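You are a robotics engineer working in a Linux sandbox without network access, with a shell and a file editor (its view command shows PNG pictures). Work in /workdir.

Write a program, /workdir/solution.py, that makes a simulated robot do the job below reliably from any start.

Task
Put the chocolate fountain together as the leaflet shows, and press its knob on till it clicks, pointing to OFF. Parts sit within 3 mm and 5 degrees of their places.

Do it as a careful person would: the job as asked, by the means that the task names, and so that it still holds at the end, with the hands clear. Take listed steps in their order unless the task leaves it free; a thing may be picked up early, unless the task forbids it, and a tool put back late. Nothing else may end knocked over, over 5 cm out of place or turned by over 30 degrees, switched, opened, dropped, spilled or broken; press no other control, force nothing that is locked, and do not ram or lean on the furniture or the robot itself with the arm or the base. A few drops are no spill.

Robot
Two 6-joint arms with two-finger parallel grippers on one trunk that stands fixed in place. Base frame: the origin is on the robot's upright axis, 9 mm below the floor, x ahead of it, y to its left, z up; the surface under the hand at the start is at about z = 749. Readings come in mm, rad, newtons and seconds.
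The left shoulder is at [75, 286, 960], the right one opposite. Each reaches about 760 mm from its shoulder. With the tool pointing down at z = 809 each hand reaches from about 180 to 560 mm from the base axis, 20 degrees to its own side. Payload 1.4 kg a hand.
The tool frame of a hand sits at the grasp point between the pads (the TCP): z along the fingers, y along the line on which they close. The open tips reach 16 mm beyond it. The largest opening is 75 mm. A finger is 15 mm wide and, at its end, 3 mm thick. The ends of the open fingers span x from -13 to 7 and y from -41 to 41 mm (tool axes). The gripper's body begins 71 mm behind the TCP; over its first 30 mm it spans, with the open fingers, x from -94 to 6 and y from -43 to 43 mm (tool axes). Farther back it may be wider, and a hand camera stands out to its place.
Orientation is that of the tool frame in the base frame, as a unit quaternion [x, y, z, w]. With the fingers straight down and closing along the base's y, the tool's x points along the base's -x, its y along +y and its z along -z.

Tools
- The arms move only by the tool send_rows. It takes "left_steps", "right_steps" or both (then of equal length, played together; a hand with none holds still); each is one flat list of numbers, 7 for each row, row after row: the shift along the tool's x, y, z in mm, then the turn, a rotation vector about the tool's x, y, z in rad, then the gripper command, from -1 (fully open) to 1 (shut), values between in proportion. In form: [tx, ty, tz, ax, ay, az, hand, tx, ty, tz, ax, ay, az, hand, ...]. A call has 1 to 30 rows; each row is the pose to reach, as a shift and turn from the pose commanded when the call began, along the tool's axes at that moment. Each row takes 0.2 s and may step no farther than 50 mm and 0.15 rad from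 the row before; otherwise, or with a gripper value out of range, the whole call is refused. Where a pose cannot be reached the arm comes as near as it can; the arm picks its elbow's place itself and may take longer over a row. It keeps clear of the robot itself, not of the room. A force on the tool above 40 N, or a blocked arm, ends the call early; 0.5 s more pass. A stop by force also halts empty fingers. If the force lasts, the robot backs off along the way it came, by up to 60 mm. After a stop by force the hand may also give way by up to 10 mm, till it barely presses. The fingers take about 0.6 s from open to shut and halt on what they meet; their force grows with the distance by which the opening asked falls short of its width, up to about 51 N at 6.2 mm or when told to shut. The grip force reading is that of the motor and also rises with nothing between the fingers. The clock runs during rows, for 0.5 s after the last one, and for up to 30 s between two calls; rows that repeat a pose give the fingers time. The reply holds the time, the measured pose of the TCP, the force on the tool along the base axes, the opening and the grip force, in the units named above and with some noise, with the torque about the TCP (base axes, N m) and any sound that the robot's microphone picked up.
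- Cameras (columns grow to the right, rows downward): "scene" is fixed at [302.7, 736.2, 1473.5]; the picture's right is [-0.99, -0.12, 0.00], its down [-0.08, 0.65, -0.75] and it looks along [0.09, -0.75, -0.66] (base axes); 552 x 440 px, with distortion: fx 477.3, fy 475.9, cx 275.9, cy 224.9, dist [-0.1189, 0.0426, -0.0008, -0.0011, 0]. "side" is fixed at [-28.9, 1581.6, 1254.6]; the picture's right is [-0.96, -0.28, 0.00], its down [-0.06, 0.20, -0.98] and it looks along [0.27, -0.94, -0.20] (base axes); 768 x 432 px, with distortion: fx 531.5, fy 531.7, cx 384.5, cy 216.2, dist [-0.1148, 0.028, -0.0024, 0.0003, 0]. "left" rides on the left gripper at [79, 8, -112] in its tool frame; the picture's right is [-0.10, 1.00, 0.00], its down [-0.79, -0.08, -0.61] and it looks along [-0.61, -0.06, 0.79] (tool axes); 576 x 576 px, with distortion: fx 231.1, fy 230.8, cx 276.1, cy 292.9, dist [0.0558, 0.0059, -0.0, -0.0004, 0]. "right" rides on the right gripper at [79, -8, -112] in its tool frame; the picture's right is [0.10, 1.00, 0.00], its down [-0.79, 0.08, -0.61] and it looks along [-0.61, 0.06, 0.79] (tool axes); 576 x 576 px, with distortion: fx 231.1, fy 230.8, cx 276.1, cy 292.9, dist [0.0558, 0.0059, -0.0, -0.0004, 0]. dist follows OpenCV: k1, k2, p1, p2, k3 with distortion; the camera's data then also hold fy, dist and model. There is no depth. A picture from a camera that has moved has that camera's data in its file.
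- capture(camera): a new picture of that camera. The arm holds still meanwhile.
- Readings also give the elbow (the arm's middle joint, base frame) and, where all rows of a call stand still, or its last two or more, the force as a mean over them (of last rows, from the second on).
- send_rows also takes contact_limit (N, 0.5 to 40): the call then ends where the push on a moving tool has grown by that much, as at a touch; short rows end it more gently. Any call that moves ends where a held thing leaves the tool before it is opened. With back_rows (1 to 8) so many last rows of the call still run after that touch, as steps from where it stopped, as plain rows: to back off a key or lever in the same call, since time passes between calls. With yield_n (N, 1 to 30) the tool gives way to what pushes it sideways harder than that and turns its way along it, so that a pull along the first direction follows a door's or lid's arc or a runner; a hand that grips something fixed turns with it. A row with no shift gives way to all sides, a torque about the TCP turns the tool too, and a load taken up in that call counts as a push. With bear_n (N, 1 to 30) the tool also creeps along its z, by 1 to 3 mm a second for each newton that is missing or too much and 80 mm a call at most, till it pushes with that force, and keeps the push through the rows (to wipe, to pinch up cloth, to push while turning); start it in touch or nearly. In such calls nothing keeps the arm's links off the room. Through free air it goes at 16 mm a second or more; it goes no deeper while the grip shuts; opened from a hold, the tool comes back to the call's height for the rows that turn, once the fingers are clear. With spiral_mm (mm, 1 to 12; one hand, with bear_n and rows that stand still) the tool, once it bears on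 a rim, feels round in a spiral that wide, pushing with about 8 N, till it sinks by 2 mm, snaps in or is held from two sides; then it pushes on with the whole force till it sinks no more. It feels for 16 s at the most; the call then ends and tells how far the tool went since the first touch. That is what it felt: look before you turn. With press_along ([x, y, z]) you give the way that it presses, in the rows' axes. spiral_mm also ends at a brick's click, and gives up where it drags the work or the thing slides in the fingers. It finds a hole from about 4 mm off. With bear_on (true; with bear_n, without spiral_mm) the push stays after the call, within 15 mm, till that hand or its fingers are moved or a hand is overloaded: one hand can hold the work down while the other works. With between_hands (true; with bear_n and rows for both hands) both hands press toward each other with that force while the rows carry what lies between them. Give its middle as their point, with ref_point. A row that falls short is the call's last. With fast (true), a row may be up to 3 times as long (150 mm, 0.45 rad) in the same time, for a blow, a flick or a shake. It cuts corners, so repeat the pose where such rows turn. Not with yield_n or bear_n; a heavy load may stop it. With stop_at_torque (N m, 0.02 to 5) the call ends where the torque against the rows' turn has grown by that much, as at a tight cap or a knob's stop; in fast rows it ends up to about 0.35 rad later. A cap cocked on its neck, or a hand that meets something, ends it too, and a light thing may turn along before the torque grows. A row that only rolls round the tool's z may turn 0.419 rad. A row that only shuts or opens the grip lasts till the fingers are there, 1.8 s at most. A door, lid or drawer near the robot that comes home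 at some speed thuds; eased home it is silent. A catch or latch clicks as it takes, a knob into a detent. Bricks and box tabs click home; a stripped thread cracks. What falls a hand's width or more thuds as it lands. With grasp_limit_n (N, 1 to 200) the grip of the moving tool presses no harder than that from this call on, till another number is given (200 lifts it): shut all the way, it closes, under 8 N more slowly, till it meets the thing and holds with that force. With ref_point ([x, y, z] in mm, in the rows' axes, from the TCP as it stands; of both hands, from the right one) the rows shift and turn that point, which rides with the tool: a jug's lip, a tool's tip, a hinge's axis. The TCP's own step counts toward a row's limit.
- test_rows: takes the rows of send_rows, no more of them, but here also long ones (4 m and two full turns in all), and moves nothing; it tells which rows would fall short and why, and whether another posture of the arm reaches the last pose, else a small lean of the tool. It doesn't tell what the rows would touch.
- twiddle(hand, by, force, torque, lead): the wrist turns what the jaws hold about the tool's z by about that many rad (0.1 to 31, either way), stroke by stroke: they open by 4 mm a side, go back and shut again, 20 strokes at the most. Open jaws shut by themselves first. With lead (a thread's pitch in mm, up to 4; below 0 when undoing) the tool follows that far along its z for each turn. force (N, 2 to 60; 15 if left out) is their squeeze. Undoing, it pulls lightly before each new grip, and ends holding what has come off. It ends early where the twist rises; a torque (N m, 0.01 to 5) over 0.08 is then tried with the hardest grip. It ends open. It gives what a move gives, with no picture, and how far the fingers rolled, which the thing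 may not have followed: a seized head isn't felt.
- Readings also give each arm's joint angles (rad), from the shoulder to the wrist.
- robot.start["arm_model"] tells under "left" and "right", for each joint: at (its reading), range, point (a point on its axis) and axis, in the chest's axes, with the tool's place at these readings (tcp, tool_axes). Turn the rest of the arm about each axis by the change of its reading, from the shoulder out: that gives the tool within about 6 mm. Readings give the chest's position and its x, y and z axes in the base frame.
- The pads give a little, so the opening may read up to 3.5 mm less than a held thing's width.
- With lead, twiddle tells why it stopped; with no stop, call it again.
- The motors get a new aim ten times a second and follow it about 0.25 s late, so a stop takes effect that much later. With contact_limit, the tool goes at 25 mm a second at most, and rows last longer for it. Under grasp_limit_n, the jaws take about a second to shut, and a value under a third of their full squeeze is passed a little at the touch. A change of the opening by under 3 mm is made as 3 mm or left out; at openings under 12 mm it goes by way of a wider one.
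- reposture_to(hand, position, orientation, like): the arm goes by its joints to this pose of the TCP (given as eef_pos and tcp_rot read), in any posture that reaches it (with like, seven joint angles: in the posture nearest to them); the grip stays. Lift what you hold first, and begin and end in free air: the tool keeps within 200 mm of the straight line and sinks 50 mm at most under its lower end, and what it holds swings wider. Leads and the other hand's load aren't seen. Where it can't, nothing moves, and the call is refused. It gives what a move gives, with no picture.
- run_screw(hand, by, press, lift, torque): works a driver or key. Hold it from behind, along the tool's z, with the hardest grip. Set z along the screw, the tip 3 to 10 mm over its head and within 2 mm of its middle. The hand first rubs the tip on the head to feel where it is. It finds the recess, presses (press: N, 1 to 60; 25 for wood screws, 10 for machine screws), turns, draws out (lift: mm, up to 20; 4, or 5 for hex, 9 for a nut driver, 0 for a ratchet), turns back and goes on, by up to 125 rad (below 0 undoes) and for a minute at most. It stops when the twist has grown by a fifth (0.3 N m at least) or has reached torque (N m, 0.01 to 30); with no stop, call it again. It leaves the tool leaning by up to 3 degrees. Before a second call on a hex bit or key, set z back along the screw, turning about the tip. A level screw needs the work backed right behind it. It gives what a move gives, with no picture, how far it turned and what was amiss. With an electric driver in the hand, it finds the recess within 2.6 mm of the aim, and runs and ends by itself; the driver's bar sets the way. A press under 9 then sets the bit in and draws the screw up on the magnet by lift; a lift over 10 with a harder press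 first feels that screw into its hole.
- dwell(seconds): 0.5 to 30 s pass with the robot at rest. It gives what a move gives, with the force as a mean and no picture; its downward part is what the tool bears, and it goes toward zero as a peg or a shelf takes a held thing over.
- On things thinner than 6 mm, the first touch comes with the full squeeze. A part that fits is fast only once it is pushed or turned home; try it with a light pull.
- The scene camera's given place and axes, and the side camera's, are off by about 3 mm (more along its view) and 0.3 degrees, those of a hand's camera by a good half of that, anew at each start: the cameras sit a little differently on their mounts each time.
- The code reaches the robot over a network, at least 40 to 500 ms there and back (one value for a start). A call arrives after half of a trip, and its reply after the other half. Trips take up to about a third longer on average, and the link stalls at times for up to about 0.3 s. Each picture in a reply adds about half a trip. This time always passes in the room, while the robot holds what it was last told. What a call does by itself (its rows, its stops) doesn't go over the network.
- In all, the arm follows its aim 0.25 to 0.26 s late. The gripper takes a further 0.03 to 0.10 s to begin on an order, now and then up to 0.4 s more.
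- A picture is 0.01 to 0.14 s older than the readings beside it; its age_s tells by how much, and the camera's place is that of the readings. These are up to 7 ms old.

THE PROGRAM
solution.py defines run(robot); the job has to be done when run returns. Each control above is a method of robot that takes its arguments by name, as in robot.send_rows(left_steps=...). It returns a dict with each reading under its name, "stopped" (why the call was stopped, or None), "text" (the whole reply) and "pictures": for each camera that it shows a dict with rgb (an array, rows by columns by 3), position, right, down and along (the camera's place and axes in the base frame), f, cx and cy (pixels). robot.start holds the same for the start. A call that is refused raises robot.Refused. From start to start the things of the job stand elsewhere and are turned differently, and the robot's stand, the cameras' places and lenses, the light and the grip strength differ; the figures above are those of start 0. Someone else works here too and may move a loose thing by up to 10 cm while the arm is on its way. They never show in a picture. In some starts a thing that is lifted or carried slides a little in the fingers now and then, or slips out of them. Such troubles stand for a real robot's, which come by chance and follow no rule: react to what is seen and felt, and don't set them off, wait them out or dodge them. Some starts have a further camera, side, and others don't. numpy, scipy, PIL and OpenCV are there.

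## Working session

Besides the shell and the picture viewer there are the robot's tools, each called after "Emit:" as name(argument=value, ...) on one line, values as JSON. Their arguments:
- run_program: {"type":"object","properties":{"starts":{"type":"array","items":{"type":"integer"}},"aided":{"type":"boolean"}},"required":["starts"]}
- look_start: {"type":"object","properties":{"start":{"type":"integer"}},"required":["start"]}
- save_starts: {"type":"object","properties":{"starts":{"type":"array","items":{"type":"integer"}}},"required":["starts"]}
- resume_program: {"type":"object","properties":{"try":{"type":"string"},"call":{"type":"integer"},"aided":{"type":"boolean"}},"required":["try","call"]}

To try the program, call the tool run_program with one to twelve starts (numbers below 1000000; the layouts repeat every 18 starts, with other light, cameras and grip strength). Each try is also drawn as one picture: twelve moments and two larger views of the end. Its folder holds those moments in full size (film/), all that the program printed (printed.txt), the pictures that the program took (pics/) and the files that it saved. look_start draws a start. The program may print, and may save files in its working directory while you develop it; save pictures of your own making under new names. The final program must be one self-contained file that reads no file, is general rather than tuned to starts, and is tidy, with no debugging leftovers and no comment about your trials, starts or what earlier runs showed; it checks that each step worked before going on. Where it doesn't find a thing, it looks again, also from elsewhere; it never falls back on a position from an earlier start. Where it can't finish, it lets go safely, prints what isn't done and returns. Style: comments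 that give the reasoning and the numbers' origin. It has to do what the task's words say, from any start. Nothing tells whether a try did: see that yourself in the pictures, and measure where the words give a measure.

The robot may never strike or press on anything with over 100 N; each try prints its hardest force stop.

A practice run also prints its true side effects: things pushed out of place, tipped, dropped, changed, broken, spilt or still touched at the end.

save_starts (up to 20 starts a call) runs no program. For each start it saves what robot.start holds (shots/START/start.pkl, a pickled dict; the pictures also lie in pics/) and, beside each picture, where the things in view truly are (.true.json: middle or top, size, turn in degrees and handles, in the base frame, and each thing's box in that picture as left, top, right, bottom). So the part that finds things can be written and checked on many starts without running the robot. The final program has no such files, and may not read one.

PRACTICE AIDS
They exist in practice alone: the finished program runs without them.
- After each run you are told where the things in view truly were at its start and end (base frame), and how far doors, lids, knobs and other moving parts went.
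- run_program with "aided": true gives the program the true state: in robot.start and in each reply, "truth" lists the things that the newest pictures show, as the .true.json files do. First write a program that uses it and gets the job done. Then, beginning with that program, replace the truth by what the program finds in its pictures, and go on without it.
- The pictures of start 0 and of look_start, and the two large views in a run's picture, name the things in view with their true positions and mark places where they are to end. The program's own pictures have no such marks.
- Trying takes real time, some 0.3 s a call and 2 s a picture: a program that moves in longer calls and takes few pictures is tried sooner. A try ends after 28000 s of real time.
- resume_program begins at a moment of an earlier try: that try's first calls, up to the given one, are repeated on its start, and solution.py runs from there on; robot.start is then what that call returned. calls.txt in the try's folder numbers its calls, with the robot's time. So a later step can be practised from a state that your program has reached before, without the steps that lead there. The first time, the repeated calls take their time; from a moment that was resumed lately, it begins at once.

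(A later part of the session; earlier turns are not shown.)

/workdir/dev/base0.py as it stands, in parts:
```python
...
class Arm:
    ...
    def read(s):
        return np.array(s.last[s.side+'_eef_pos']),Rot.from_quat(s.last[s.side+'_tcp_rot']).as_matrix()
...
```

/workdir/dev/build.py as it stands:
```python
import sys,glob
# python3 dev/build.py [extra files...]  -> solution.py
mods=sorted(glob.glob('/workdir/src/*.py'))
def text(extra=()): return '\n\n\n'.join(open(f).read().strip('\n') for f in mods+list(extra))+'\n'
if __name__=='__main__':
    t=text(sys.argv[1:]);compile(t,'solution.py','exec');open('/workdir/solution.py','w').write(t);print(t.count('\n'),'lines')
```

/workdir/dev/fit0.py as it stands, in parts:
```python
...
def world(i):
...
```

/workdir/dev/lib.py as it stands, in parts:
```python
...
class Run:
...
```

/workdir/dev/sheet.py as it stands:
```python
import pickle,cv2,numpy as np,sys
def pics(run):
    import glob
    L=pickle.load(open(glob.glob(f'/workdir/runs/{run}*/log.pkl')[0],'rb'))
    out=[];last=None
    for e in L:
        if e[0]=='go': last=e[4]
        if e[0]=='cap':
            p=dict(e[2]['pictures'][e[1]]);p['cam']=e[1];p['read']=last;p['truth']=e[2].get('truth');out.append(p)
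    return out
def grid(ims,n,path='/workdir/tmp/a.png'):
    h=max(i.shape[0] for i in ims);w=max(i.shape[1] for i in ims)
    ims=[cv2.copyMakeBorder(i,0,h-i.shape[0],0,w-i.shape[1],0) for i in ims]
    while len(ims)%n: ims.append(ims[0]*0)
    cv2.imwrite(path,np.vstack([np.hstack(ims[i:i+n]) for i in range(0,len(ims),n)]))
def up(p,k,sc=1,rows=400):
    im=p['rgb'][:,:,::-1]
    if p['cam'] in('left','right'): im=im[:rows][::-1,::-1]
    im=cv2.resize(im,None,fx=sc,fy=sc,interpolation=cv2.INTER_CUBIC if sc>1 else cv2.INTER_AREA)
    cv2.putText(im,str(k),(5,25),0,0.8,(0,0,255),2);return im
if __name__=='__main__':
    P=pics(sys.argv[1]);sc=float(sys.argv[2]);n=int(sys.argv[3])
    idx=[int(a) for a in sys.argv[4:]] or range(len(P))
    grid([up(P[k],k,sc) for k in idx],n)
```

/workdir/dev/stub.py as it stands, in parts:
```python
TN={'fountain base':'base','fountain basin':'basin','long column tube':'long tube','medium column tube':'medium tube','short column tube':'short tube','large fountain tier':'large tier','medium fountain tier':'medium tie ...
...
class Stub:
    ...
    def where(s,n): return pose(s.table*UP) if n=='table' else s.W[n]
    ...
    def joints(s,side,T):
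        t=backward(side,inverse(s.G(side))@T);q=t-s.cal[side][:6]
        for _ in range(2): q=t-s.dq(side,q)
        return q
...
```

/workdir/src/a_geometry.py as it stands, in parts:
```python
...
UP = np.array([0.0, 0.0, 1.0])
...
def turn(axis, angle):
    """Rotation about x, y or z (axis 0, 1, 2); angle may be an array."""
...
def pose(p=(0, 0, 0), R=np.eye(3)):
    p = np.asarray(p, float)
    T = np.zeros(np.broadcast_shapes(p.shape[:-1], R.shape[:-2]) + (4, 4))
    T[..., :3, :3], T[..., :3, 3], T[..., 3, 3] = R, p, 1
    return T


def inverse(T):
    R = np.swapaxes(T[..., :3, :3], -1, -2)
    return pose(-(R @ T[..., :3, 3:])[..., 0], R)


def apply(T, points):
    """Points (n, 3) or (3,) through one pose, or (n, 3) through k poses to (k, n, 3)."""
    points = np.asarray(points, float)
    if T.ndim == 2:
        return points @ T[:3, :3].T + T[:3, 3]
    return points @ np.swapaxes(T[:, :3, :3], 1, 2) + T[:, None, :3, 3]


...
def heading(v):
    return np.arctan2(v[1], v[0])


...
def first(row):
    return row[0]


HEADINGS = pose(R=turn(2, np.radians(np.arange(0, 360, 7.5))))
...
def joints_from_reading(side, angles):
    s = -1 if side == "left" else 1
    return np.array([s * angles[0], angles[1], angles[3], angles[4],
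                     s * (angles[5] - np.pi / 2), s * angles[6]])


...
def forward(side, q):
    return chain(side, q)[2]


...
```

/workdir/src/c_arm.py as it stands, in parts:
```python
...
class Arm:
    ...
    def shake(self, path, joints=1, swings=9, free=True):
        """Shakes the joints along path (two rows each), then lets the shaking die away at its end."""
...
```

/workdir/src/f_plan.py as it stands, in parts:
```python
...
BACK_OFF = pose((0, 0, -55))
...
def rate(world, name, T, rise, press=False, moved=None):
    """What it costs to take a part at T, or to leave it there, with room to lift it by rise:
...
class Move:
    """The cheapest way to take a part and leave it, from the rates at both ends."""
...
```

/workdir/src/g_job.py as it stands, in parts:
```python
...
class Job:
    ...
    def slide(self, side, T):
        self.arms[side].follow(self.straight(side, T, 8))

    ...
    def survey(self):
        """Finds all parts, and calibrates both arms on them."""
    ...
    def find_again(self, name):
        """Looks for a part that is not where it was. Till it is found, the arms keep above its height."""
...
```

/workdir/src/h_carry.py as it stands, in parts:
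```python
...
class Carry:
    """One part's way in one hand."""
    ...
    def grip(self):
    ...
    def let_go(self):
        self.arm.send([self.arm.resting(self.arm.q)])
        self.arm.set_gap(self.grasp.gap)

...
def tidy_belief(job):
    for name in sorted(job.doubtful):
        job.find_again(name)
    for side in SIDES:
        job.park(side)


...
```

```bash
cd /workdir && cat src/h_carry.py; cat dev/lib.py dev/hooks.py dev/trace.py dev/ed.py dev/sum dev/lg
```

```text
# ---------------------------------------------------------------- taking and fitting a part

# The leaflet's order. For each part: what carries it, its foot's height on that, how far it slides on.
STEPS = {
    "basin": ("base", 75, 22),
    "auger": ("base", 97, 32),
    "long tube": ("base", 79, 18),
    "large tier": ("long tube", 50, 30),
    "medium tube": ("long tube", 86, 14),
    "medium tier": ("medium tube", 30, 30),
    "short tube": ("medium tube", 62, 14),
    "small tier": ("short tube", 18, 30),
    "crown": ("short tube", 46, 14),
    "knob": ("shaft", 2, 8),
}


def on_carrier(name):
    return pose(STEPS[name][1] * UP, turn(2, np.pi))  # OFF lies toward the base's middle


def seat(world, name):
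    carrier = STEPS[name][0]
    return (world.where(carrier) if world.bottom(carrier) == "base" else seat(world, carrier)) @ on_carrier(name)


def headroom(world, name):
    """How far over its seat a part has to be to clear what it goes onto."""
    tallest = "shaft" if name == "knob" else "auger" if world.parent["auger"] == "base" else "base"
    return world.where(tallest)[2, 3] + SHAPES[tallest].height - seat(world, name)[2, 3]


class Missing(Trouble):
    """A part is not where it was believed to be."""

    def __init__(self, job, name):
        super().__init__(f"the {name} is not where it was")
        job.doubtful.add(job.world.bottom(name))


class Carry:
    """One part's way in one hand."""

    SHOVED = [14, 14, 0, 0, 0, 0.25]  # mm and rad by which a part on the table is searched for in a picture
    SLID = [4, 0.3, 4, 0.01, 0.09, 0.01]  # the same between the pads, where it can slide and swing

    def __init__(self, job, name, move):
        self.job, self.world, self.arm = job, job.world, job.arms[move.side]
        self.name, self.side, self.move, self.grasp = name, move.side, move, move.grasp
        self.cameras = [move.side]
        self.origin = None

    def confirm(self):
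        if self.job.look(self.side, focus=self.world.bottom(self.name), doubt=self.SHOVED).share(self.name) < 0.33:
            raise Missing(self.job, self.name)

    def grip(self):
        job, world, arm, name, side = self.job, self.world, self.arm, self.name, self.side

        def goal():
            return world.where(name) @ self.move.take @ self.grasp.hold

        arm.set_gap(self.grasp.gap)
        planned = goal()
        job.travel(side, world.joints(side, planned @ BACK_OFF))
        world.loosen(world.bottom(name), [1, 1, 0, 0, 0, 0.03])
        self.confirm()
        if np.linalg.norm(apply(goal(), -50 * UP) - apply(planned, -50 * UP)) > 15:
            raise Missing(job, name)
        job.slide(side, goal() @ pose((0, 0, -18)))
        self.confirm()
        for _ in range(4):
            if np.linalg.norm(job.ease(side, goal())) < (1.0 if name == "knob" else 1.8):
                break
        arm.set_gap(0)
        if abs(arm.gap - self.grasp.width) > 4:
            raise Missing(job, name)

    def take(self):
        job, world, arm, name, side = self.job, self.world, self.arm, self.name, self.side
        self.grip()
        # The pads centre the part between them; along them it stays where it stood.
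        self.origin = world.where(name) @ self.move.take
        held = inverse(self.grasp.hold)
        held[[0, 2], 3] = (inverse(world.where(side)) @ self.origin)[[0, 2], 3]
        world.put(name, side, held @ inverse(self.move.put), [1.5, 1, 1.5, 0.03, 0.03, 0.03])
        arm.load = SHAPES[name].kg, apply(held, UP * SHAPES[name].height / 2)
        start = world.where(side)
        if name == "auger":  # straight up, or its light peg would come along
            job.ease(side, shifted(start, 35 * UP), swings=2, free=False)
        job.slide(side, shifted(start, 55 * UP))
        self.check()

    def holding(self):
        return self.world.parent.get(self.name) == self.side and self.arm.gap > max(self.grasp.width - 8, 1.2)

    def check(self):
        """Finds anew how the part sits in the fingers."""
        if not self.holding():
            raise Trouble(f"the {self.name} has slipped out of the fingers")
        self.world.loosen(self.name, [1, 0.2, 1, 0.003, 0.015, 0.003])
        return [self.job.look(camera, focus=self.name, doubt=self.SLID) for camera in self.cameras]

    def tool_for(self, T):
        return T @ inverse(self.world.local(self.name))

    def ease(self, T, **how):
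        return self.job.ease(self.side, self.tool_for(T), self.world.local(self.name)[:3, 3], **how)

    def watch(self, point, passes):
        """Brings the other hand to where it sees point from the side: one camera cannot tell depth."""
        world, other = self.world, OTHER[self.side]
        sweep = [world.joints(self.side, self.tool_for(T)) for T in passes]
        through = ["knob", "shaft"] if self.name == "knob" else SHAPES
        try:
            self.job.travel(other, plan_view(world, other, point, 180, 20, heading(world.where(self.side)[:3, 2]), through, sweep))
            self.cameras = [self.side, other]
        except Trouble:
            pass

    def threaded(self):
        return self.name != "knob" and self.world.parent["auger"] == "base"

    def over_seat(self, height):
        world = self.world
        T = shifted(seat(world, self.name), height * UP)
        if self.threaded():  # the auger leans a little on its pin: meet its tip, then draw it upright
            tip = apply(world.where("auger"), UP * SHAPES["auger"].height)
            upright = max(headroom(world, self.name) - 62, STEPS[self.name][2] + 5)
            T[:2, 3] += (tip - T[:3, 3])[:2] * np.interp(height, [upright, max(headroom(world, self.name) - 32, upright + 1)], [0, 1])
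        return T

    def height(self):
        return (self.world.where(self.name) - seat(self.world, self.name))[2, 3]

    def line_up(self, height, within, free=False):
        views = self.check()
        stack = [name for name in self.world.parts() if self.world.bottom(name) == "base"]
        shares = [view.share(name) for view in views for name in stack if view.share(name) < 2]
        if shares and max(shares) < 0.35:
            raise Missing(self.job, "base")
        for _ in range(4):
            if np.linalg.norm((self.world.where(self.name) - self.over_seat(height))[:3, 3] * [1, 1, 0.3]) < within:
                break
            self.ease(self.over_seat(height), free=free)

    def fit(self):
        job, world, name = self.job, self.world, self.name
        top, gate = headroom(world, name) + 8, STEPS[name][2] + 5
        if name == "knob":  # from right above it would hide its shaft
            job.travel(self.side, world.joints(self.side, self.tool_for(self.over_seat(6)) @ BACK_OFF))
            self.watch(self.over_seat(12)[:3, 3], [self.over_seat(0)])
            self.check()
            self.ease(self.over_seat(top))
        else:
            job.travel(self.side, world.joints(self.side, self.tool_for(self.over_seat(top + 10))))
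            self.ease(self.over_seat(top))
            self.watch(self.over_seat(top + 10)[:3, 3], [self.over_seat(0), self.over_seat(top / 2)])
        self.line_up(top, 1.5, True)
        # Down in stages. The soft arm lets a part that catches stay behind with a push of a few newtons.
        marks = list(np.linspace(top, gate, int((top - gate) / 28) + 2)[1:]) + [gate - 20] * (gate > 20) + [-3]
        misses = 0
        while marks:
            if self.ease(self.over_seat(marks[0]), swings=5, free=False)[2] < 8.5:
                if marks.pop(0) == gate:
                    if top - gate > 70:
                        self.watch(self.over_seat(gate)[:3, 3], [self.over_seat(h) for h in (0, top / 2, top)])
                    self.line_up(gate, 0.7 if name in ("auger", "knob") else 1.0, not self.threaded())
            else:
                misses += 1
                if misses > 5:
                    raise Trouble(f"the {name} does not go on")
                self.ease(self.over_seat(self.height() + 5), free=False)
                self.line_up(self.height(), 0.7)
        self.arm.load = Arm.EMPTY
        if name == "knob":
            self.press()
        else:
            self.ease(self.over_seat(-3), swings=4, free=False)
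        self.check()
        if self.height() > 4:
            raise Trouble(f"the {name} is not down on its seat")
        self.let_go()
        world.put(name, STEPS[name][0], on_carrier(name), [0.4, 0.4, 0.5, 0.01, 0.01, 0.03])
        self.back_off()

    def press(self):
        """Pushes straight down, harder and harder, till the click is heard."""
        arm = self.arm
        q, clicks = arm.q.copy(), arm.clicks
        try:
            for newtons in np.arange(4, HARDEST_PRESS + 1, 2):
                arm.push = give(self.side, q, (newtons / 9.81, apply(self.world.local(self.name), 5 * UP)))
                arm.shake([q], swings=2, free=False)
                if arm.clicks > clicks:
                    return
        finally:
            arm.push = np.zeros(6)
            arm.send(np.linspace(arm.aim, arm.resting(q), 8))
        raise Trouble("the knob did not click")

    def set_down(self, T):
        self.job.travel(self.side, self.world.joints(self.side, self.tool_for(shifted(T, 30 * UP))))
        self.check()
        self.ease(shifted(T, 4 * UP))
        self.arm.load = Arm.EMPTY
        self.ease(shifted(T, -2 * UP), swings=4, free=False)
        at = self.world.where(self.name)
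        self.let_go()
        self.job.stand(self.name, pose([*at[:2, 3], T[2, 3]], turn(2, heading(at[:, 0]))), 2)
        self.back_off()

    def let_go(self):
        self.arm.send([self.arm.resting(self.arm.q)])
        self.arm.set_gap(self.grasp.gap)

    def back_off(self):
        self.job.slide(self.side, self.world.where(self.side) @ BACK_OFF)
        for camera in self.cameras:
            self.job.look(camera)

    def give_up(self):
        """Ends with the hand empty and clear, and the part on the table."""
        job, world, name = self.job, self.world, self.name
        if self.holding():
            if np.linalg.norm((world.where(name) - seat(world, name))[:2, 3]) < 20:
                self.ease(self.over_seat(headroom(world, name) + 15), swings=2, free=False)
            job.park(OTHER[self.side])
            self.cameras = [self.side]
            self.set_down(self.origin @ inverse(self.move.put))
            return
        self.arm.load = Arm.EMPTY
        self.let_go()
        if world.parent.get(name) == self.side:
            job.stand(name, pose([*world.where(name)[:2, 3], world.where("table")[2, 3]]), 1)
            job.doubtful.add(name)
        if np.linalg.norm((world.where(name) @ self.move.take @ self.grasp.hold - world.where(self.side))[:3, 3]) < 30:
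            job.slide(self.side, world.where(name) @ self.move.take @ self.grasp.hold @ BACK_OFF)


# ---------------------------------------------------------------- the job

def tidy_belief(job):
    for name in sorted(job.doubtful):
        job.find_again(name)
    for side in SIDES:
        job.park(side)


def turn_base(job):
    """A panel that faces away is barely within reach once the basin is on. Then the bare base is turned
    a little by its boss: three of the HEADINGS' steps, 22.5 degrees, leave it well within the 30 allowed."""
    world = job.world
    base, finished = world.where("base"), {name: seat(world, name) for name in STEPS}
    others = np.vstack([apply(T, SHAPES[name].skin) for name, T in world.poses().items() if world.bottom(name) != "base"])
    boss, options = rate(world, "base", base, 10), []
    for k in (0, -3, 3, -2, 2):
        T = base @ HEADINGS[k]
        cost = cheapest("knob", rate(world, "knob", T @ SHAFT_ON_BASE @ on_carrier("knob"), 18, True,
                                     {**finished, "base": T, "shaft": T @ SHAFT_ON_BASE}))
        if k == 0 and cost < 7:
            return
        if k == 0 or SHAPES["base"].distance(apply(inverse(T), others)).min() > 12:
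            options.append((cost + 2 * bool(k), k))
    k = min(options)[1]
    move = Move("base", boss, np.roll(boss, -k, 2))
    if k == 0 or np.isinf(move.cost):
        return
    carry = Carry(job, "base", move)
    carry.grip()
    base = world.where("base")
    hold = inverse(base) @ world.where(move.side)
    angles = np.linspace(0, heading(HEADINGS[k][:, 0]), 16)[1:]
    carry.arm.shake(world.joints(move.side, base @ pose(R=turn(2, angles)) @ hold), swings=4, free=False)
    at = world.where(move.side) @ inverse(hold)
    carry.let_go()
    job.stand("base", pose([*at[:2, 3], base[2, 3]], turn(2, heading(at[:, 0]))), 3)
    carry.back_off()


def assemble(job, name):
    world, failed = job.world, []
    for _ in range(7):
        tidy_belief(job)
        move, spot = plan_carry(world, name, seat(world, name), headroom(world, name) + 10, failed)
        carry = Carry(job, name, move)
        try:
            carry.take()
            if spot is None:
                carry.fit()
                job.park(OTHER[move.side])
                return
            carry.set_down(spot)
        except Trouble as trouble:
            if not isinstance(trouble, Missing):
                failed.append(move)
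            carry.give_up()
    raise Trouble(f"the {name} could not be fitted")


def run(robot):
    job = Job(robot)
    job.survey()
    tidy_belief(job)
    turn_base(job)
    for name in STEPS:
        assemble(job, name)
    tidy_belief(job)
import os;os.environ["OMP_NUM_THREADS"]=os.environ["OPENBLAS_NUM_THREADS"]="1"
import glob,sys
sys.path.insert(0,'/workdir/dev')
for _f in sorted(glob.glob('/workdir/src/*.py'))+['/workdir/dev/hooks.py','/workdir/dev/stub.py']: exec(compile(open(_f).read(),_f,'exec'))
from sheet import grid,pics,up
LAYOUTS=list(range(18))+[25,29,36,43,50,56,65,79,82]
import json,os
class Run:
    def __init__(s,name):
        d=glob.glob(f'/workdir/runs/{name}')[0];s.d=d;s.log=pickle.load(open(d+'/log.pkl','rb'));s.snap=pickle.load(open(d+'/snap.pkl','rb'));s.state=pickle.load(open(d+'/state.pkl','rb'))
        s.caps={e[3]:e for e in s.log if e[0]=='cap'};s.start=s.log[0][1]
    def job(s,st):
        j=blank_job(FakeRobot(s.start));thaw(j,st);return j
    def view(s,k,post=True):
        n,cam,pre,po=s.snap[k];j=s.job(pre)
        if post: thaw(j,po)
        return View(j.world,cam,s.caps[n][2]['pictures'][cam])
    def truth(s,k): return s.caps[s.snap[k][0]][2].get('truth')
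def crop(v,point,half=70,sc=4,dots=True,label=''):
    eye=v.eye();c=v.project(np.array([point],float),eye)[0];M=np.array([[sc,0,-(c[0]-half)*sc],[0,sc,-(c[1]-half)*sc]])
    im=cv2.warpAffine((v.image[:,:,::-1]**1.6*255).astype(np.uint8),M,(int(2*half*sc),)*2,flags=cv2.INTER_CUBIC);cov=v.covers()
    for n,T in cov[2].items() if dots else ():
        for u in v.outline(n,T,eye,cov)[1]: cv2.circle(im,tuple(np.round((M@np.r_[u,1])*8).astype(int)),9,(255,0,255),-1,cv2.LINE_AA,3)
    im=np.ascontiguousarray(im[::-1,::-1]) if v.camera in SIDES else im
    cv2.putText(im,str(label),(5,22),0,.7,(0,0,255),2);return im


# ======== dev hooks
import pickle, time, traceback
np.set_printoptions(precision=1,suppress=True,linewidth=190)
LOG=[];SNAP=[];STATE={}
class Spy:
    def __init__(s,r): s.r=r;s.start=r.start;s.Refused=r.Refused;s.n=0;s.last=r.start;s.truth=r.start.get('truth');s.t=0;LOG.append(('start',r.start))
    def __getattr__(s,name):
        if name.startswith('__'): raise AttributeError(name)
        def f(**kw):
            s.n+=1;out=getattr(s.r,name)(**kw)
            if name=='capture': LOG.append(('cap',kw['camera'],out,s.n));s.truth=out.get('truth')
            elif name!='test_rows':
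                LOG.append(('go',name,kw,s.n,out));s.last=out;s.t=out.get('clock',s.t)
                extra=[l for l in out['text'].split('\n') if not l.startswith(('left_','right_','chest','clock')) and 'joints allow' not in l and 'mean' not in l]
                if extra or out['stopped']: print('   [call',s.n,name,extra,out['stopped'],']')
            for t in out.get('truth') or ():
                n=TN.get(t['name']);job=s.__dict__.get('job')
                if n and job:
                    c=np.array(t['centre']);was=s.__dict__.setdefault('was',{})
                    if job.world.parent.get(n) in SIDES: was.pop(n,None);continue
                    if n in was and np.linalg.norm(c-was[n])>4: print('   ** MOVED at call',s.n,n,was[n],'->',c,'tilt',t['tilt'])
                    was[n]=c
            return out
        return f
def save(): pickle.dump(LOG,open('log.pkl','wb'));pickle.dump(SNAP,open('snap.pkl','wb'));pickle.dump(STATE,open('state.pkl','wb'))
def freeze(job):
    w={k:copy.deepcopy(v) for k,v in job.world.__dict__.items() if k!='arms'}
    a={s:{k:copy.deepcopy(v) for k,v in A.__dict__.items() if k not in('robot','reply')} for s,A in job.arms.items()}
    j={k:copy.deepcopy(v) for k,v in job.__dict__.items() if k not in('robot','arms','world')}
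    return w,a,j
def thaw(job,st):
    job.world.__dict__.update(copy.deepcopy(st[0]));job.__dict__.update(copy.deepcopy(st[2]))
    for s in SIDES: job.arms[s].__dict__.update(copy.deepcopy(st[1][s]))
def blank_job(robot):
    job=Job.__new__(Job);job.robot=robot;job.arms={s:Arm.__new__(Arm) for s in SIDES}
    for A in job.arms.values(): A.robot=robot;A.reply=getattr(robot,'start',None)
    job.world=World.__new__(World);job.world.arms=job.arms;return job
def sn(n): return ''.join(p[:2] for p in n.split()) if ' ' in n else n[:5]
def _wrap(cls,name,after=None,before=None):
    f=getattr(cls,name)
    def g(self,*a,**k):
        if before: before(self,*a,**k)
        r=f(self,*a,**k)
        if after: after(self,r,*a,**k)
        return r
    setattr(cls,name,g)
def _p(job,*a): print(f'{job.robot.n:4d} {job.robot.t:5.0f}s',*a)
def _errs(job,names=None):
    if not job.robot.truth: return ''
    out=[];w=job.world;E={}
    for t in job.robot.truth:
        n=TN.get(t['name'])
        if n in w.parts():
            T=w.where(n);c=apply(T,(40*(n=='base'),0,SHAPES[n].height/2));E[n]=c-t['centre']
    if not E: return ''
    m=np.median(list(E.values()),0)
    return ' |'+''.join(f' {sn(n)}{(e-m).round()}' for n,e in E.items() if np.abs(e-m).max()>(3.5 if w.parent[n]=='table' else 2))
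def _before_look(job,cam,*a,**k): job.robot.pre=freeze(job)
def _after_look(job,v,cam,*a,**k):
    post=freeze(job);post[0].pop('P');job.robot.pre[0]['P']=job.robot.pre[0]['P'].astype(np.float64)
    SNAP.append((job.robot.n,cam,job.robot.pre,post))
    _p(job,f'look#{len(SNAP)-1}',cam,' '.join(f'{sn(n)}:{a*100:.0f}/{b}' for n,(a,b) in v.seen.items() if b>=20),_errs(job))
_wrap(Job,'look',_after_look,_before_look)
def _after_ease(job,r,side,*a,**k):
    A=job.arms[side];h=job.world.held_by(side);x=''
    if h and h[0] in STEPS and STEPS[h[0]][0] in job.world.parent:
        d=inverse(seat(job.world,h[0]))@job.world.where(h[0])
        if np.hypot(*d[:2,3])<30: x=f'rel {d[:3,3]} lean {lean(d):.1f}'+(f' yaw {np.degrees(heading(d[:,0])):.1f}' if h[0]=='knob' else '')
    _p(job,'  ease',side,r,x,'trim',(1000*A.trim).round(),'F',A.force)
_wrap(Job,'ease',_after_ease)
def _mark(tag):
    def f(o,*a,**k):
        job=getattr(o,'job',o);c=(o.name,o.side,{**vars(o.move),'grasp':vars(o.grasp)},a) if job is not o else a
        STATE[job.robot.n]=STATE.get(job.robot.n) or (*freeze(job),tag,c)
        _p(job,tag.upper(),*((o.name,o.side,f'p{o.grasp.pitch} y{np.degrees(heading(o.move.put[:,0])):.0f} w{o.grasp.width} c{o.move.cost:.0f}') if job is not o else a),f'cpu {time.process_time():.0f}')
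    return f
for _n in('survey','find_again'): _wrap(Job,_n,None,_mark(_n))
for _n in('fit','take','set_down','press','give_up'): _wrap(Carry,_n,None,_mark(_n))
_tb=turn_base
def turn_base(job): _mark('turn_base')(job);job.robot.job=job;return _tb(job)
_asm=assemble
def assemble(job,name): _mark('assemble')(job,name);job.robot.job=job;return _asm(job,name)
_wrap(Arm,'set_gap',lambda A,r,mm,**k:print(f'{A.robot.n:4d}          gap',mm,'->',A.gap))
_find=TableMap.find
def _f(self,names,*a,**k):
    r=list(_find(self,names,*a,**k));print('      find',' '.join(f'{sn(n)}:{s:.2f}@{T[0,3]:.0f},{T[1,3]:.0f}' for s,n,T in r));return iter(r)
TableMap.find=_f
_ti=Trouble.__init__
def _t(self,*a): print('   !! Trouble',*a);_ti(self,*a)
Trouble.__init__=_t
_run=run
def run(robot):
    robot=Spy(robot);np.set_printoptions(precision=1,suppress=True,linewidth=190)
    try: (globals().get('main') or _run)(robot)
    except Exception: print(traceback.format_exc())
    print('END',robot.n,robot.t,'cpu',time.process_time());save();print('\n'*3000)
def sub(f,a,b,n=1):
    f=f if '/' in f else '/workdir/src/'+{'a':'a_geometry','b':'b_parts','c':'c_arm','d':'d_world','e':'e_vision','f':'f_plan','g':'g_job','h':'h_carry','i':'i_run'}[f]+'.py'
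    t=open(f).read();assert t.count(a)>=1,(f,a);open(f,'w').write(t.replace(a,b) if n==0 else t.replace(a,b,n))
#!/bin/bash
# dev/sum RUNGLOB: troubles and ends
for d in /workdir/runs/$1; do echo "== $(basename $d) $(grep '^END' $d/printed.txt | cut -c1-26)"; grep -E '!!|\*\*|\[call|FIND_AGAIN|ASSEMBLE|Error|not done' $d/printed.txt | sed -E 's/.*ASSEMBLE (..)[a-z]* ?(..)?[a-z]* cpu.*/@\1\2/; s/ +/ /g; s/ cpu.*//; s/Trouble //; s/the //g; s/ is not where it was/ missing/; s/send_rows //' | cut -c1-${2:-110} | awk '/^@/{p=$0;next}{if(p){printf "%s",p;p=""};printf "%s;",$0}END{print " " p}'; done
#!/bin/bash
# dev/lg RUNDIR from to [width]: log lines between call numbers
awk -v a=$2 -v b=$3 '/^ *[0-9]+ /{n=$1} n>=a && n<=b && NF' /workdir/runs/$1/printed.txt | sed '/^Traceback/,$d' | sed -E 's/ +/ /g; s/\. / /g; s/\.\]/]/g; s/\[ /[/g; s/ \| *$//' | cut -c1-${4:-170}
```

```bash
cd /workdir && ls runs | tail -13; for s in 23 27 31 34; do d=$(ls runs | grep "^021.*_$s\b" | head -1); [ -z "$d" ] && d=$(ls runs | grep "^021" | grep "$s" | head -1); echo == $d; n=$(grep TURN_BASE runs/$d/printed.txt | awk '{print $1}'); dev/lg $d $n $((n+22)) 150; done; cat dev/call.py
```

```text
020_start2
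021_start18
021_start20
021_start21
021_start22
021_start23
021_start26
021_start27
021_start28
021_start30
021_start31
021_start32
021_start34
== 021_start23
 24 86s TURN_BASE cpu 67
 25 gap 70 -> 69.8
 27 94s look#10 right base:67/194 basin:93/144 shtu:77/80 smti:85/26
 29 97s look#11 right base:64/189 basin:91/128 shtu:81/87 smti:73/20
 30 104s ease right [-0.1 -1.3 -1.9] trim [0 2 2 -2 0 0] F [-3.5 -2.1 -1.7]
 31 108s ease right [-0.2 -0.9 -0.8] trim [0 3 2 -1 -1 -0] F [-0.2 -0.2 -1 ]
 32 gap 0 -> 33.1
 36 gap 70 -> 70.2
 38 123s look#12 right base:60/193 basin:90/97 shtu:81/73 smti:92/59 | base[-0 -11 -1]
 38 123s ASSEMBLE basin cpu 70
 39 128s TAKE basin right p35 y-128 w3.5 c1 cpu 71
 40 gap 30 -> 30.0
 42 137s look#13 right basin:84/159 | base[-0 -11 -1]
 44 140s look#14 right basin:85/151 | base[-0 -11 -1]
 45 146s ease right [-0.3 0.9 0.3] trim [0 -0 0 -2 -0 -0] F [-0.7 -0.5 0.9]
 ** MOVED at call 46 basin [386 105 760] -> [384 113 761] tilt 1
 46 gap 0 -> 3.5
== 021_start27
 24 83s TURN_BASE cpu 66
 25 gap 70 -> 70.0
 27 90s look#10 left base:57/209 peg:90/23 auger:67/34 lotu:53/34 lati:83/64 metu:82/99 meti:77/35 shtu:78/70 crown:76/32
 29 93s look#11 left base:58/208 auger:52/34 lati:90/50 metu:74/71 meti:75/31 shtu:87/36 crown:79/24
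 30 100s ease left [-0.1 1.6 -1.3] trim [2 0 2 -1 -0 1] F [-3.7 2 -1.4]
 31 104s ease left [0 1.2 -2.1] trim [0 3 3 -2 -1 -1] F [-0.3 0 -0.3]
 32 108s ease left [-0.1 1.7 -1.5] trim [0 6 1 1 -3 -1] F [0 0 -1.2]
 33 113s ease left [0 1.2 -2.3] trim [0 7 5 -4 -3 -0] F [-1 0.6 -0.9]
 34 gap 0 -> 33.4
 38 gap 70 -> 69.6
 40 127s look#12 left base:47/212 peg:91/23 auger:61/36 lotu:71/77 metu:88/81 shtu:74/22 crown:73/53 | base[-5 9 0]
 40 127s ASSEMBLE basin cpu 69
 41 133s TAKE basin right p35 y180 w3.5 c1 cpu 70
 42 gap 30 -> 30.4
 44 141s look#13 right base:19/49 basin:83/191 lotu:67/88 | base[-5 9 0]
 46 144s look#14 right base:6/42 basin:82/162 lotu:72/73 | base[-5 9 0]
== 021_start31
 25 86s TURN_BASE cpu 68
 26 gap 70 -> 70.1
 28 92s look#10 right base:67/196 basin:97/118 metu:95/59 crown:92/50 knob:74/43
 30 95s look#11 right base:63/193 basin:92/95 metu:85/37 crown:66/27 knob:61/33
 31 103s ease right [0.1 -1.7 -0.4] trim [-2 -0 1 -1 1 -0] F [-1.5 -0.7 -1.2]
 32 gap 0 -> 33.3
 36 gap 70 -> 69.4
 38 117s look#12 right base:52/198 peg:88/25 basin:84/49 auger:62/44 lotu:68/85 smti:70/22 crown:79/102 | base[-5 -12 0]
 38 117s ASSEMBLE basin cpu 71
 39 122s TAKE basin right p35 y-150 w3.5 c1 cpu 72
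 40 gap 30 -> 30.6
 42 130s look#13 right basin:89/184 lotu:71/118 smti:86/90 knob:58/21 | base[-5 -13 0]
 44 133s look#14 right basin:85/158 lotu:70/108 smti:82/89 | base[-5 -13 0]
 45 140s ease right [0 -1.9 -0 ] trim [0 -2 4 -1 1 1] F [-1.9 -2.2 -0.1]
 46 144s ease right [1 -0.1 1.1] trim [0 -2 1 1 2 -0] F [-1.6 -1.4 0.3]
 47 gap 0 -> 3.8
== 021_start34
 24 87s TURN_BASE cpu 67
 25 gap 70 -> 69.9
 27 95s look#10 left base:70/195 lotu:66/46 lati:71/24 meti:78/65 crown:66/56
 29 99s look#11 left base:67/189 meti:79/63 crown:67/57
 30 106s ease left [-0.4 -1.6 1.2] trim [0 -2 1 -2 0 -0] F [2.1 -1.2 1.5]
 31 110s ease left [-1.1 -0.4 -0.8] trim [0 -1 1 -1 0 -0] F [0.7 0.5 -0.9]
 32 gap 0 -> 33.6
 36 gap 70 -> 70.5
 38 125s look#12 left base:53/192 auger:57/25 lati:84/66 metu:74/71 shtu:63/59 crown:67/55 | base[-1 -5 -1]
 38 125s ASSEMBLE basin cpu 70
 39 131s TAKE basin right p35 y-120 w3.5 c1 cpu 71
 40 gap 30 -> 30.2
 43 140s look#13 right basin:82/160 smti:61/34 | base[-1 -6 -1]
 45 143s look#14 right basin:83/154 | base[-1 -6 -1]
 46 150s ease right [1.4 0.5 1.5] trim [-1 -2 -0 -1 1 0] F [-0.3 0.7 0.8]
exec(open('/workdir/dev/lib.py').read())
R=Run(sys.argv[1])
for e in R.log:
    if e[0]=='go' and int(sys.argv[2])<=e[3]<=int(sys.argv[3]):
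        s=e[2].get('hand') or ('left' if 'left_steps' in e[2] else 'right');o=e[4]
        print(e[3],e[1][:6],s[0],len(e[2].get(s+'_steps',[]))//7,o['clock'],o[s+'_eef_pos'],o[s+'_finger_gap'],o[s+'_finger_force'],o[s+'_wrist_force'],o[s+'_moment'],o.get('heard') or '',(o['stopped'] or '')[:20])
    if e[0]=='cap' and int(sys.argv[2])<=e[3]<=int(sys.argv[3]) and len(sys.argv)>4:
        print(e[3],'cap',[(t['centre'],t['yaw'],t['tilt']) for t in e[2].get('truth',()) if TN.get(t['name'])==sys.argv[4].replace('_',' ')])
```

```bash
cd /workdir && cat > tmp/tb1.py <<'E'
exec(open('/workdir/dev/lib.py').read())
for st in (23,27,31,34):
    R=Run(f'021_start{st}')
    n0=[n for n,s in R.state.items() if s[3]=='turn_base'][0]
    n1=min(n for n,s in R.state.items() if s[3]=='assemble')
    print('start',st)
    for e in R.log:
        if e[0]=='go' and n1-7<=e[3]<=n1:
            s=e[2].get('hand') or ('left' if 'left_steps' in e[2] else 'right');o=e[4]
            Rm=Rotation.from_quat(o[s+'_tcp_rot']).as_matrix()
            print(e[3],s[0],len(e[2].get(s+'_steps',[]))//7,o[s+'_eef_pos'],'yawY %.1f'%np.degrees(heading(Rm[:,1])),'Yz %.3f'%Rm[2,1],o[s+'_finger_gap'],o[s+'_finger_force'],o[s+'_wrist_force'],o[s+'_moment'],np.round(joints_from_reading(s,o[s+'_joint angles']),3).tolist())
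        if e[0]=='cap' and n0<=e[3]<=n1:
            print(e[3],'cap',[(t['centre'],t['yaw'],t['tilt']) for t in e[2].get('truth',()) if TN.get(t['name'])=='base'])
E
python3 tmp/tb1.py
```

```text
start 23
27 cap [([516.0, -112.0, 805.0], 92.0, 0)]
29 cap [([516.0, -112.0, 805.0], 92.0, 0)]
31 r 18 [475.2, -113.8, 838.1] yawY 125.7 Yz 0.013 69.8 0.0 [-0.2, -0.2, -1.0] [-0.03, -0.01, 0.0] [0.401, 0.578, 1.67, 0.459, -0.107, -0.195]
32 r 2 [475.5, -114.4, 838.4] yawY 125.6 Yz 0.009 33.1 55.2 [0.3, 0.7, -1.0] [0.03, 0.06, 0.05] [0.401, 0.578, 1.67, 0.459, -0.103, -0.197]
33 r 30 [473.5, -113.7, 838.3] yawY 105.6 Yz 0.012 33.1 54.9 [0.6, -1.7, 0.3] [0.24, 0.06, 0.45] [0.429, 0.578, 1.669, 0.464, 0.056, 0.148]
34 r 6 [473.4, -113.6, 838.2] yawY 105.6 Yz 0.012 33.1 54.8 [0.8, -2.1, -0.2] [0.17, 0.19, 0.49] [0.429, 0.578, 1.669, 0.464, 0.056, 0.15]
35 r 1 [473.5, -113.8, 838.2] yawY 105.7 Yz 0.012 33.1 54.8 [0.2, -0.5, -0.1] [0.1, -0.13, 0.02] [0.428, 0.578, 1.669, 0.464, 0.054, 0.147]
36 r 2 [473.4, -113.6, 838.3] yawY 105.7 Yz 0.012 70.2 0.1 [1.6, 0.2, -0.1] [-0.01, 0.05, 0.01] [0.429, 0.578, 1.669, 0.464, 0.054, 0.147]
37 r 10 [451.7, -119.4, 887.9] yawY 105.6 Yz 0.008 70.2 0.0 [0.9, 0.6, 0.3] [-0.01, 0.03, 0.04] [0.44, 0.433, 1.679, 0.602, 0.059, 0.155]
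38 cap [([515.0, -113.0, 805.0], 91.0, 0)]
start 27
27 cap [([539.0, 88.0, 799.0], 103.0, 0)]
29 cap [([539.0, 88.0, 799.0], 103.0, 0)]
33 l 18 [500.2, 75.5, 830.5] yawY 48.1 Yz 0.006 70.0 0.1 [-1.0, 0.6, -0.9] [0.05, 0.07, 0.0] [-0.454, 0.723, 1.463, 0.513, 0.117, 0.253]
34 l 2 [499.9, 75.2, 830.6] yawY 47.9 Yz 0.003 33.4 52.1 [-1.0, 0.6, 0.0] [0.09, -0.25, 0.04] [-0.456, 0.723, 1.463, 0.513, 0.119, 0.253]
35 l 30 [498.4, 72.7, 830.8] yawY 65.6 Yz -0.000 33.7 51.5 [0.6, 2.5, -0.8] [0.05, -0.13, -0.73] [-0.482, 0.716, 1.475, 0.496, -0.024, -0.051]
36 l 6 [498.1, 72.7, 830.7] yawY 66.8 Yz -0.001 33.6 51.8 [-1.6, 1.3, 0.5] [0.02, 0.11, -0.62] [-0.483, 0.716, 1.473, 0.497, -0.033, -0.072]
37 l 1 [498.0, 72.4, 830.7] yawY 66.6 Yz -0.003 33.6 52.0 [-3.5, 1.3, -0.4] [0.05, -0.03, 0.07] [-0.483, 0.716, 1.475, 0.497, -0.031, -0.068]
38 l 2 [498.3, 72.9, 830.7] yawY 66.6 Yz -0.003 69.6 0.1 [-1.2, 0.6, -1.6] [-0.01, -0.04, 0.04] [-0.482, 0.716, 1.475, 0.497, -0.029, -0.068]
39 l 10 [476.9, 83.1, 880.0] yawY 66.4 Yz -0.002 69.6 0.0 [-1.0, -0.1, -1.2] [-0.05, -0.02, 0.0] [-0.483, 0.564, 1.518, 0.606, -0.029, -0.068]
40 cap [([538.0, 89.0, 799.0], 107.0, 0)]
start 31
28 cap [([526.0, -215.0, 804.0], 79.0, 0)]
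30 cap [([526.0, -215.0, 804.0], 79.0, 0)]
31 r 28 [485.4, -208.0, 836.0] yawY 114.8 Yz 0.009 70.1 0.0 [-1.5, -0.7, -1.2] [0.0, -0.02, -0.01] [0.194, 0.527, 1.756, 0.443, -0.107, -0.215]
32 r 2 [484.8, -207.3, 836.2] yawY 114.9 Yz 0.013 33.3 49.5 [3.4, 0.1, 0.3] [0.28, 0.25, 0.04] [0.194, 0.527, 1.756, 0.443, -0.11, -0.213]
33 r 30 [485.3, -206.3, 836.1] yawY 95.6 Yz 0.009 33.6 49.9 [0.5, -2.1, -0.2] [0.15, -0.03, 0.64] [0.222, 0.518, 1.775, 0.415, 0.043, 0.115]
34 r 6 [485.4, -206.2, 836.1] yawY 94.9 Yz 0.010 33.4 50.1 [1.3, -1.5, 0.6] [0.23, 0.13, 0.48] [0.222, 0.522, 1.768, 0.422, 0.049, 0.127]
35 r 1 [485.4, -206.2, 836.1] yawY 95.0 Yz 0.009 33.4 50.2 [-1.4, -1.3, -0.9] [0.29, 0.11, 0.12] [0.222, 0.522, 1.768, 0.422, 0.045, 0.124]
36 r 2 [485.4, -206.2, 836.1] yawY 95.2 Yz 0.011 69.4 0.0 [-1.6, -0.8, 0.2] [0.03, -0.03, -0.01] [0.222, 0.522, 1.768, 0.422, 0.045, 0.124]
37 r 10 [461.8, -209.9, 884.5] yawY 95.3 Yz 0.011 69.4 0.0 [1.4, -1.0, 0.1] [0.03, 0.06, 0.03] [0.225, 0.367, 1.787, 0.56, 0.045, 0.126]
38 cap [([526.0, -215.0, 804.0], 78.0, 0)]
start 34
27 cap [([486.0, -25.0, 797.0], 89.0, 0)]
29 cap [([486.0, -25.0, 797.0], 89.0, 0)]
31 l 18 [447.4, -15.2, 823.8] yawY 63.1 Yz 0.003 69.9 0.0 [0.7, 0.5, -0.9] [-0.02, -0.04, -0.04] [-0.693, 0.824, 1.293, 0.661, -0.084, -0.206]
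32 l 2 [447.4, -15.2, 823.9] yawY 63.0 Yz 0.005 33.6 59.3 [0.6, -0.1, -0.4] [-0.23, 0.07, -0.1] [-0.693, 0.824, 1.293, 0.661, -0.084, -0.206]
33 l 30 [448.2, -13.1, 823.4] yawY 46.6 Yz -0.025 33.3 58.6 [-5.0, 1.2, 0.5] [-0.02, -0.13, 1.03] [-0.667, 0.817, 1.306, 0.649, 0.058, 0.075]
34 l 6 [448.1, -13.2, 823.4] yawY 46.3 Yz -0.025 33.3 58.5 [-2.7, 0.0, 0.6] [0.09, 0.21, 0.98] [-0.667, 0.82, 1.299, 0.656, 0.06, 0.08]
35 l 1 [448.5, -12.9, 823.4] yawY 46.5 Yz -0.024 33.3 58.8 [-2.4, 1.7, -0.4] [-0.05, -0.28, 0.05] [-0.667, 0.82, 1.299, 0.656, 0.056, 0.077]
36 l 2 [448.7, -12.7, 823.4] yawY 46.6 Yz -0.025 70.5 0.2 [-3.7, 1.3, 0.2] [-0.01, -0.02, 0.04] [-0.665, 0.82, 1.299, 0.656, 0.056, 0.077]
37 l 10 [431.8, 3.8, 869.5] yawY 46.5 Yz -0.025 70.5 0.0 [1.7, -2.2, -0.6] [0.06, 0.0, 0.0] [-0.66, 0.686, 1.34, 0.763, 0.058, 0.084]
38 cap [([487.0, -27.0, 797.0], 81.0, 0)]
```

```bash
cd /workdir
cat > tmp/e22.py <<'E'
def main(robot):
    job=Job(robot);job.survey();tidy_belief(job);world=job.world;robot.job=job
    base=world.where('base');boss=rate(world,'base',base,10);k=3 if base[1,3]>0 else -3
    move=Move('base',boss,np.roll(boss,-k,2));c=Carry(job,'base',move);c.grip();arm=c.arm;side=c.side
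    start=world.where(side);base=world.where('base');hold=inverse(base)@start;at=apply(inverse(hold),85*UP)
    z0=forward(side,arm.q)[2,3]
    for n in np.arange(3,19,1.5):
        arm.load=n/9.81,at
        arm.shake([world.joints(side,start)],swings=3,free=False)
        rise=world.where(side)[2,3]-start[2,3]
        print('N',n,'rise %.1f'%rise,'read %.1f'%(forward(side,arm.q)[2,3]-z0),arm.force,arm.gap,(world.where(side)-start)[:2,3])
        if rise>2.5: break
    angles=np.linspace(0,heading(HEADINGS[k][:,0]),16)[1:]
    arm.shake(world.joints(side,base@pose(R=turn(2,angles))@hold),swings=4,free=False)
    print('turned',np.degrees(heading((world.where(side)@inverse(hold))[:,0])-heading(base[:,0])),arm.force,arm.reply[side+'_moment'],(world.where(side)-start)[:3,3])
    T=base@pose(R=turn(2,angles[-1]))@hold
    for m in (n/2,0):
        arm.load=m/9.81,at;arm.shake([world.joints(side,T)],swings=2,free=False)
    c.let_go();c.job.slide(side,world.where(side)@BACK_OFF);job.find_again('base')
    print('base',np.degrees(heading(base[:,0])),'->',np.degrees(heading(world.where('base')[:,0])),[t for t in robot.truth if TN.get(t['name'])=='base'])
E
python3 dev/build.py dev/hooks.py dev/stub.py dev/trace.py tmp/e22.py
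```

```text
1835 lines
```

Emit:
run_program(starts=[23,27,31], aided=true)

```text
start 23: the program ran to its end; ended at 148 s after 53 calls; force stops 0; side effects: none; picture: runs/022_start23/film.png
truly, at the start (base frame, mm): fountain base middle [516.0, -112.0, 805.0], turned 92.0 degrees; fountain basin middle [386.0, 105.0, 760.0], turned -71.0 degrees; long column tube middle [446.0, -327.0, 790.0], turned 118.0 degrees; large fountain tier middle [342.0, -441.0, 758.0], turned 94.0 degrees; medium column tube middle [345.0, -292.0, 778.0], turned -43.0 degrees; medium fountain tier middle [502.0, -462.0, 756.0], turned 86.0 degrees; short column tube middle [583.0, -246.0, 770.0], turned 43.0 degrees; small fountain tier middle [589.0, 86.0, 754.0], turned -28.0 degrees; fountain crown middle [310.0, -91.0, 758.0], turned -135.0 degrees; fountain auger middle [644.0, -390.0, 846.0], turned -95.0 degrees; fountain knob middle [362.0, -196.0, 752.0], turned 94.0 degrees; green lead middle [411.0, -612.0, 743.0]; drying peg middle [644.0, -390.0, 758.0], turned -95.0 degrees; green plug middle [546.0, -577.0, 748.0], turned -86.0 degrees
truly, at the end (base frame, mm): fountain base middle [523.0, -118.0, 805.0], turned 71.0 degrees; fountain basin middle [386.0, 105.0, 760.0], turned -71.0 degrees; long column tube middle [446.0, -327.0, 790.0], turned 118.0 degrees; large fountain tier middle [342.0, -441.0, 758.0], turned 94.0 degrees; medium column tube middle [345.0, -292.0, 778.0], turned -43.0 degrees; medium fountain tier middle [502.0, -462.0, 756.0], turned 86.0 degrees; short column tube middle [583.0, -246.0, 770.0], turned 43.0 degrees; small fountain tier middle [589.0, 86.0, 754.0], turned -28.0 degrees; fountain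 crown middle [310.0, -91.0, 758.0], turned -135.0 degrees; fountain auger middle [644.0, -390.0, 846.0], turned -95.0 degrees; fountain knob middle [362.0, -196.0, 752.0], turned 94.0 degrees; fountain leaflet middle [791.0, -106.0, 873.0], turned -88.0 degrees; drying peg middle [644.0, -390.0, 758.0], turned -95.0 degrees

start 27: the program ran to its end; ended at 155 s after 56 calls; force stops 0; side effects: none; picture: runs/022_start27/film.png
truly, at the start (base frame, mm): fountain base middle [539.0, 88.0, 799.0], turned 103.0 degrees; fountain basin middle [306.0, 259.0, 755.0], turned -75.0 degrees; long column tube middle [557.0, 248.0, 785.0], turned -59.0 degrees; large fountain tier middle [380.0, -231.0, 753.0], turned -10.0 degrees; medium column tube middle [377.0, 36.0, 773.0], turned -22.0 degrees; medium fountain tier middle [669.0, -220.0, 751.0], turned 46.0 degrees; short column tube middle [368.0, -77.0, 765.0], turned -171.0 degrees; small fountain tier middle [551.0, 371.0, 749.0], turned -152.0 degrees; fountain crown middle [552.0, -67.0, 753.0], turned 106.0 degrees; fountain auger middle [694.0, -66.0, 841.0], turned -73.0 degrees; fountain knob middle [307.0, 44.0, 747.0], turned 158.0 degrees
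truly, at the end (base frame, mm): fountain base middle [546.0, 97.0, 799.0], turned 124.0 degrees; fountain basin middle [306.0, 259.0, 755.0], turned -75.0 degrees; long column tube middle [557.0, 248.0, 785.0], turned -59.0 degrees; large fountain tier middle [380.0, -231.0, 753.0], turned -10.0 degrees; medium column tube middle [377.0, 36.0, 773.0], turned -22.0 degrees; medium fountain tier middle [669.0, -220.0, 751.0], turned 46.0 degrees; short column tube middle [368.0, -77.0, 765.0], turned -171.0 degrees; small fountain tier middle [551.0, 371.0, 749.0], turned -152.0 degrees; fountain crown middle [552.0, -67.0, 753.0], turned 106.0 degrees; fountain auger middle [694.0, -66.0, 841.0], turned -73.0 degrees; fountain knob middle [307.0, 44.0, 747.0], turned 158.0 degrees; drying peg middle [694.0, -66.0, 753.0], turned -73.0 degrees; fountain leaflet middle [765.0, 248.0, 867.0], turned -76.0 degrees
truly, parts that move: date tag printer roll cover turns from 0 (shut) to 100 (open) degrees: 17.9 at the start, 17.9 to 17.9 on the way, 17.9 at the end

start 31: the program ran to its end; ended at 146 s after 54 calls; force stops 0; side effects: none; picture: runs/022_start31/film.png
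truly, at the start (base frame, mm): fountain base middle [526.0, -215.0, 804.0], turned 79.0 degrees; fountain basin middle [400.0, 88.0, 760.0], turned -171.0 degrees; long column tube middle [542.0, -65.0, 790.0], turned 2.0 degrees; large fountain tier middle [314.0, -433.0, 757.0], turned 80.0 degrees; medium column tube middle [359.0, -192.0, 778.0], turned 17.0 degrees; medium fountain tier middle [445.0, -551.0, 756.0], turned 161.0 degrees; short column tube middle [286.0, -233.0, 770.0], turned 168.0 degrees; small fountain tier middle [631.0, 21.0, 754.0], turned -22.0 degrees; fountain crown middle [459.0, -354.0, 758.0], turned -59.0 degrees; fountain auger middle [625.0, -413.0, 846.0], turned -68.0 degrees; fountain knob middle [621.0, -78.0, 752.0], turned -156.0 degrees; drying peg middle [625.0, -413.0, 758.0], turned -68.0 degrees
truly, at the end (base frame, mm): fountain base middle [532.0, -220.0, 804.0], turned 64.0 degrees; fountain basin middle [400.0, 88.0, 760.0], turned -171.0 degrees; long column tube middle [542.0, -65.0, 790.0], turned 2.0 degrees; large fountain tier middle [314.0, -433.0, 757.0], turned 80.0 degrees; medium column tube middle [359.0, -192.0, 778.0], turned 17.0 degrees; medium fountain tier middle [445.0, -551.0, 756.0], turned 161.0 degrees; short column tube middle [286.0, -233.0, 770.0], turned 168.0 degrees; small fountain tier middle [631.0, 21.0, 754.0], turned -22.0 degrees; fountain crown middle [459.0, -354.0, 758.0], turned -59.0 degrees; fountain auger middle [625.0, -413.0, 846.0], turned -68.0 degrees; fountain knob middle [621.0, -78.0, 752.0], turned -156.0 degrees; drying peg middle [625.0, -413.0, 758.0], turned -68.0 degrees; fountain leaflet middle [812.0, -153.0, 872.0], turned -98.0 degrees
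```

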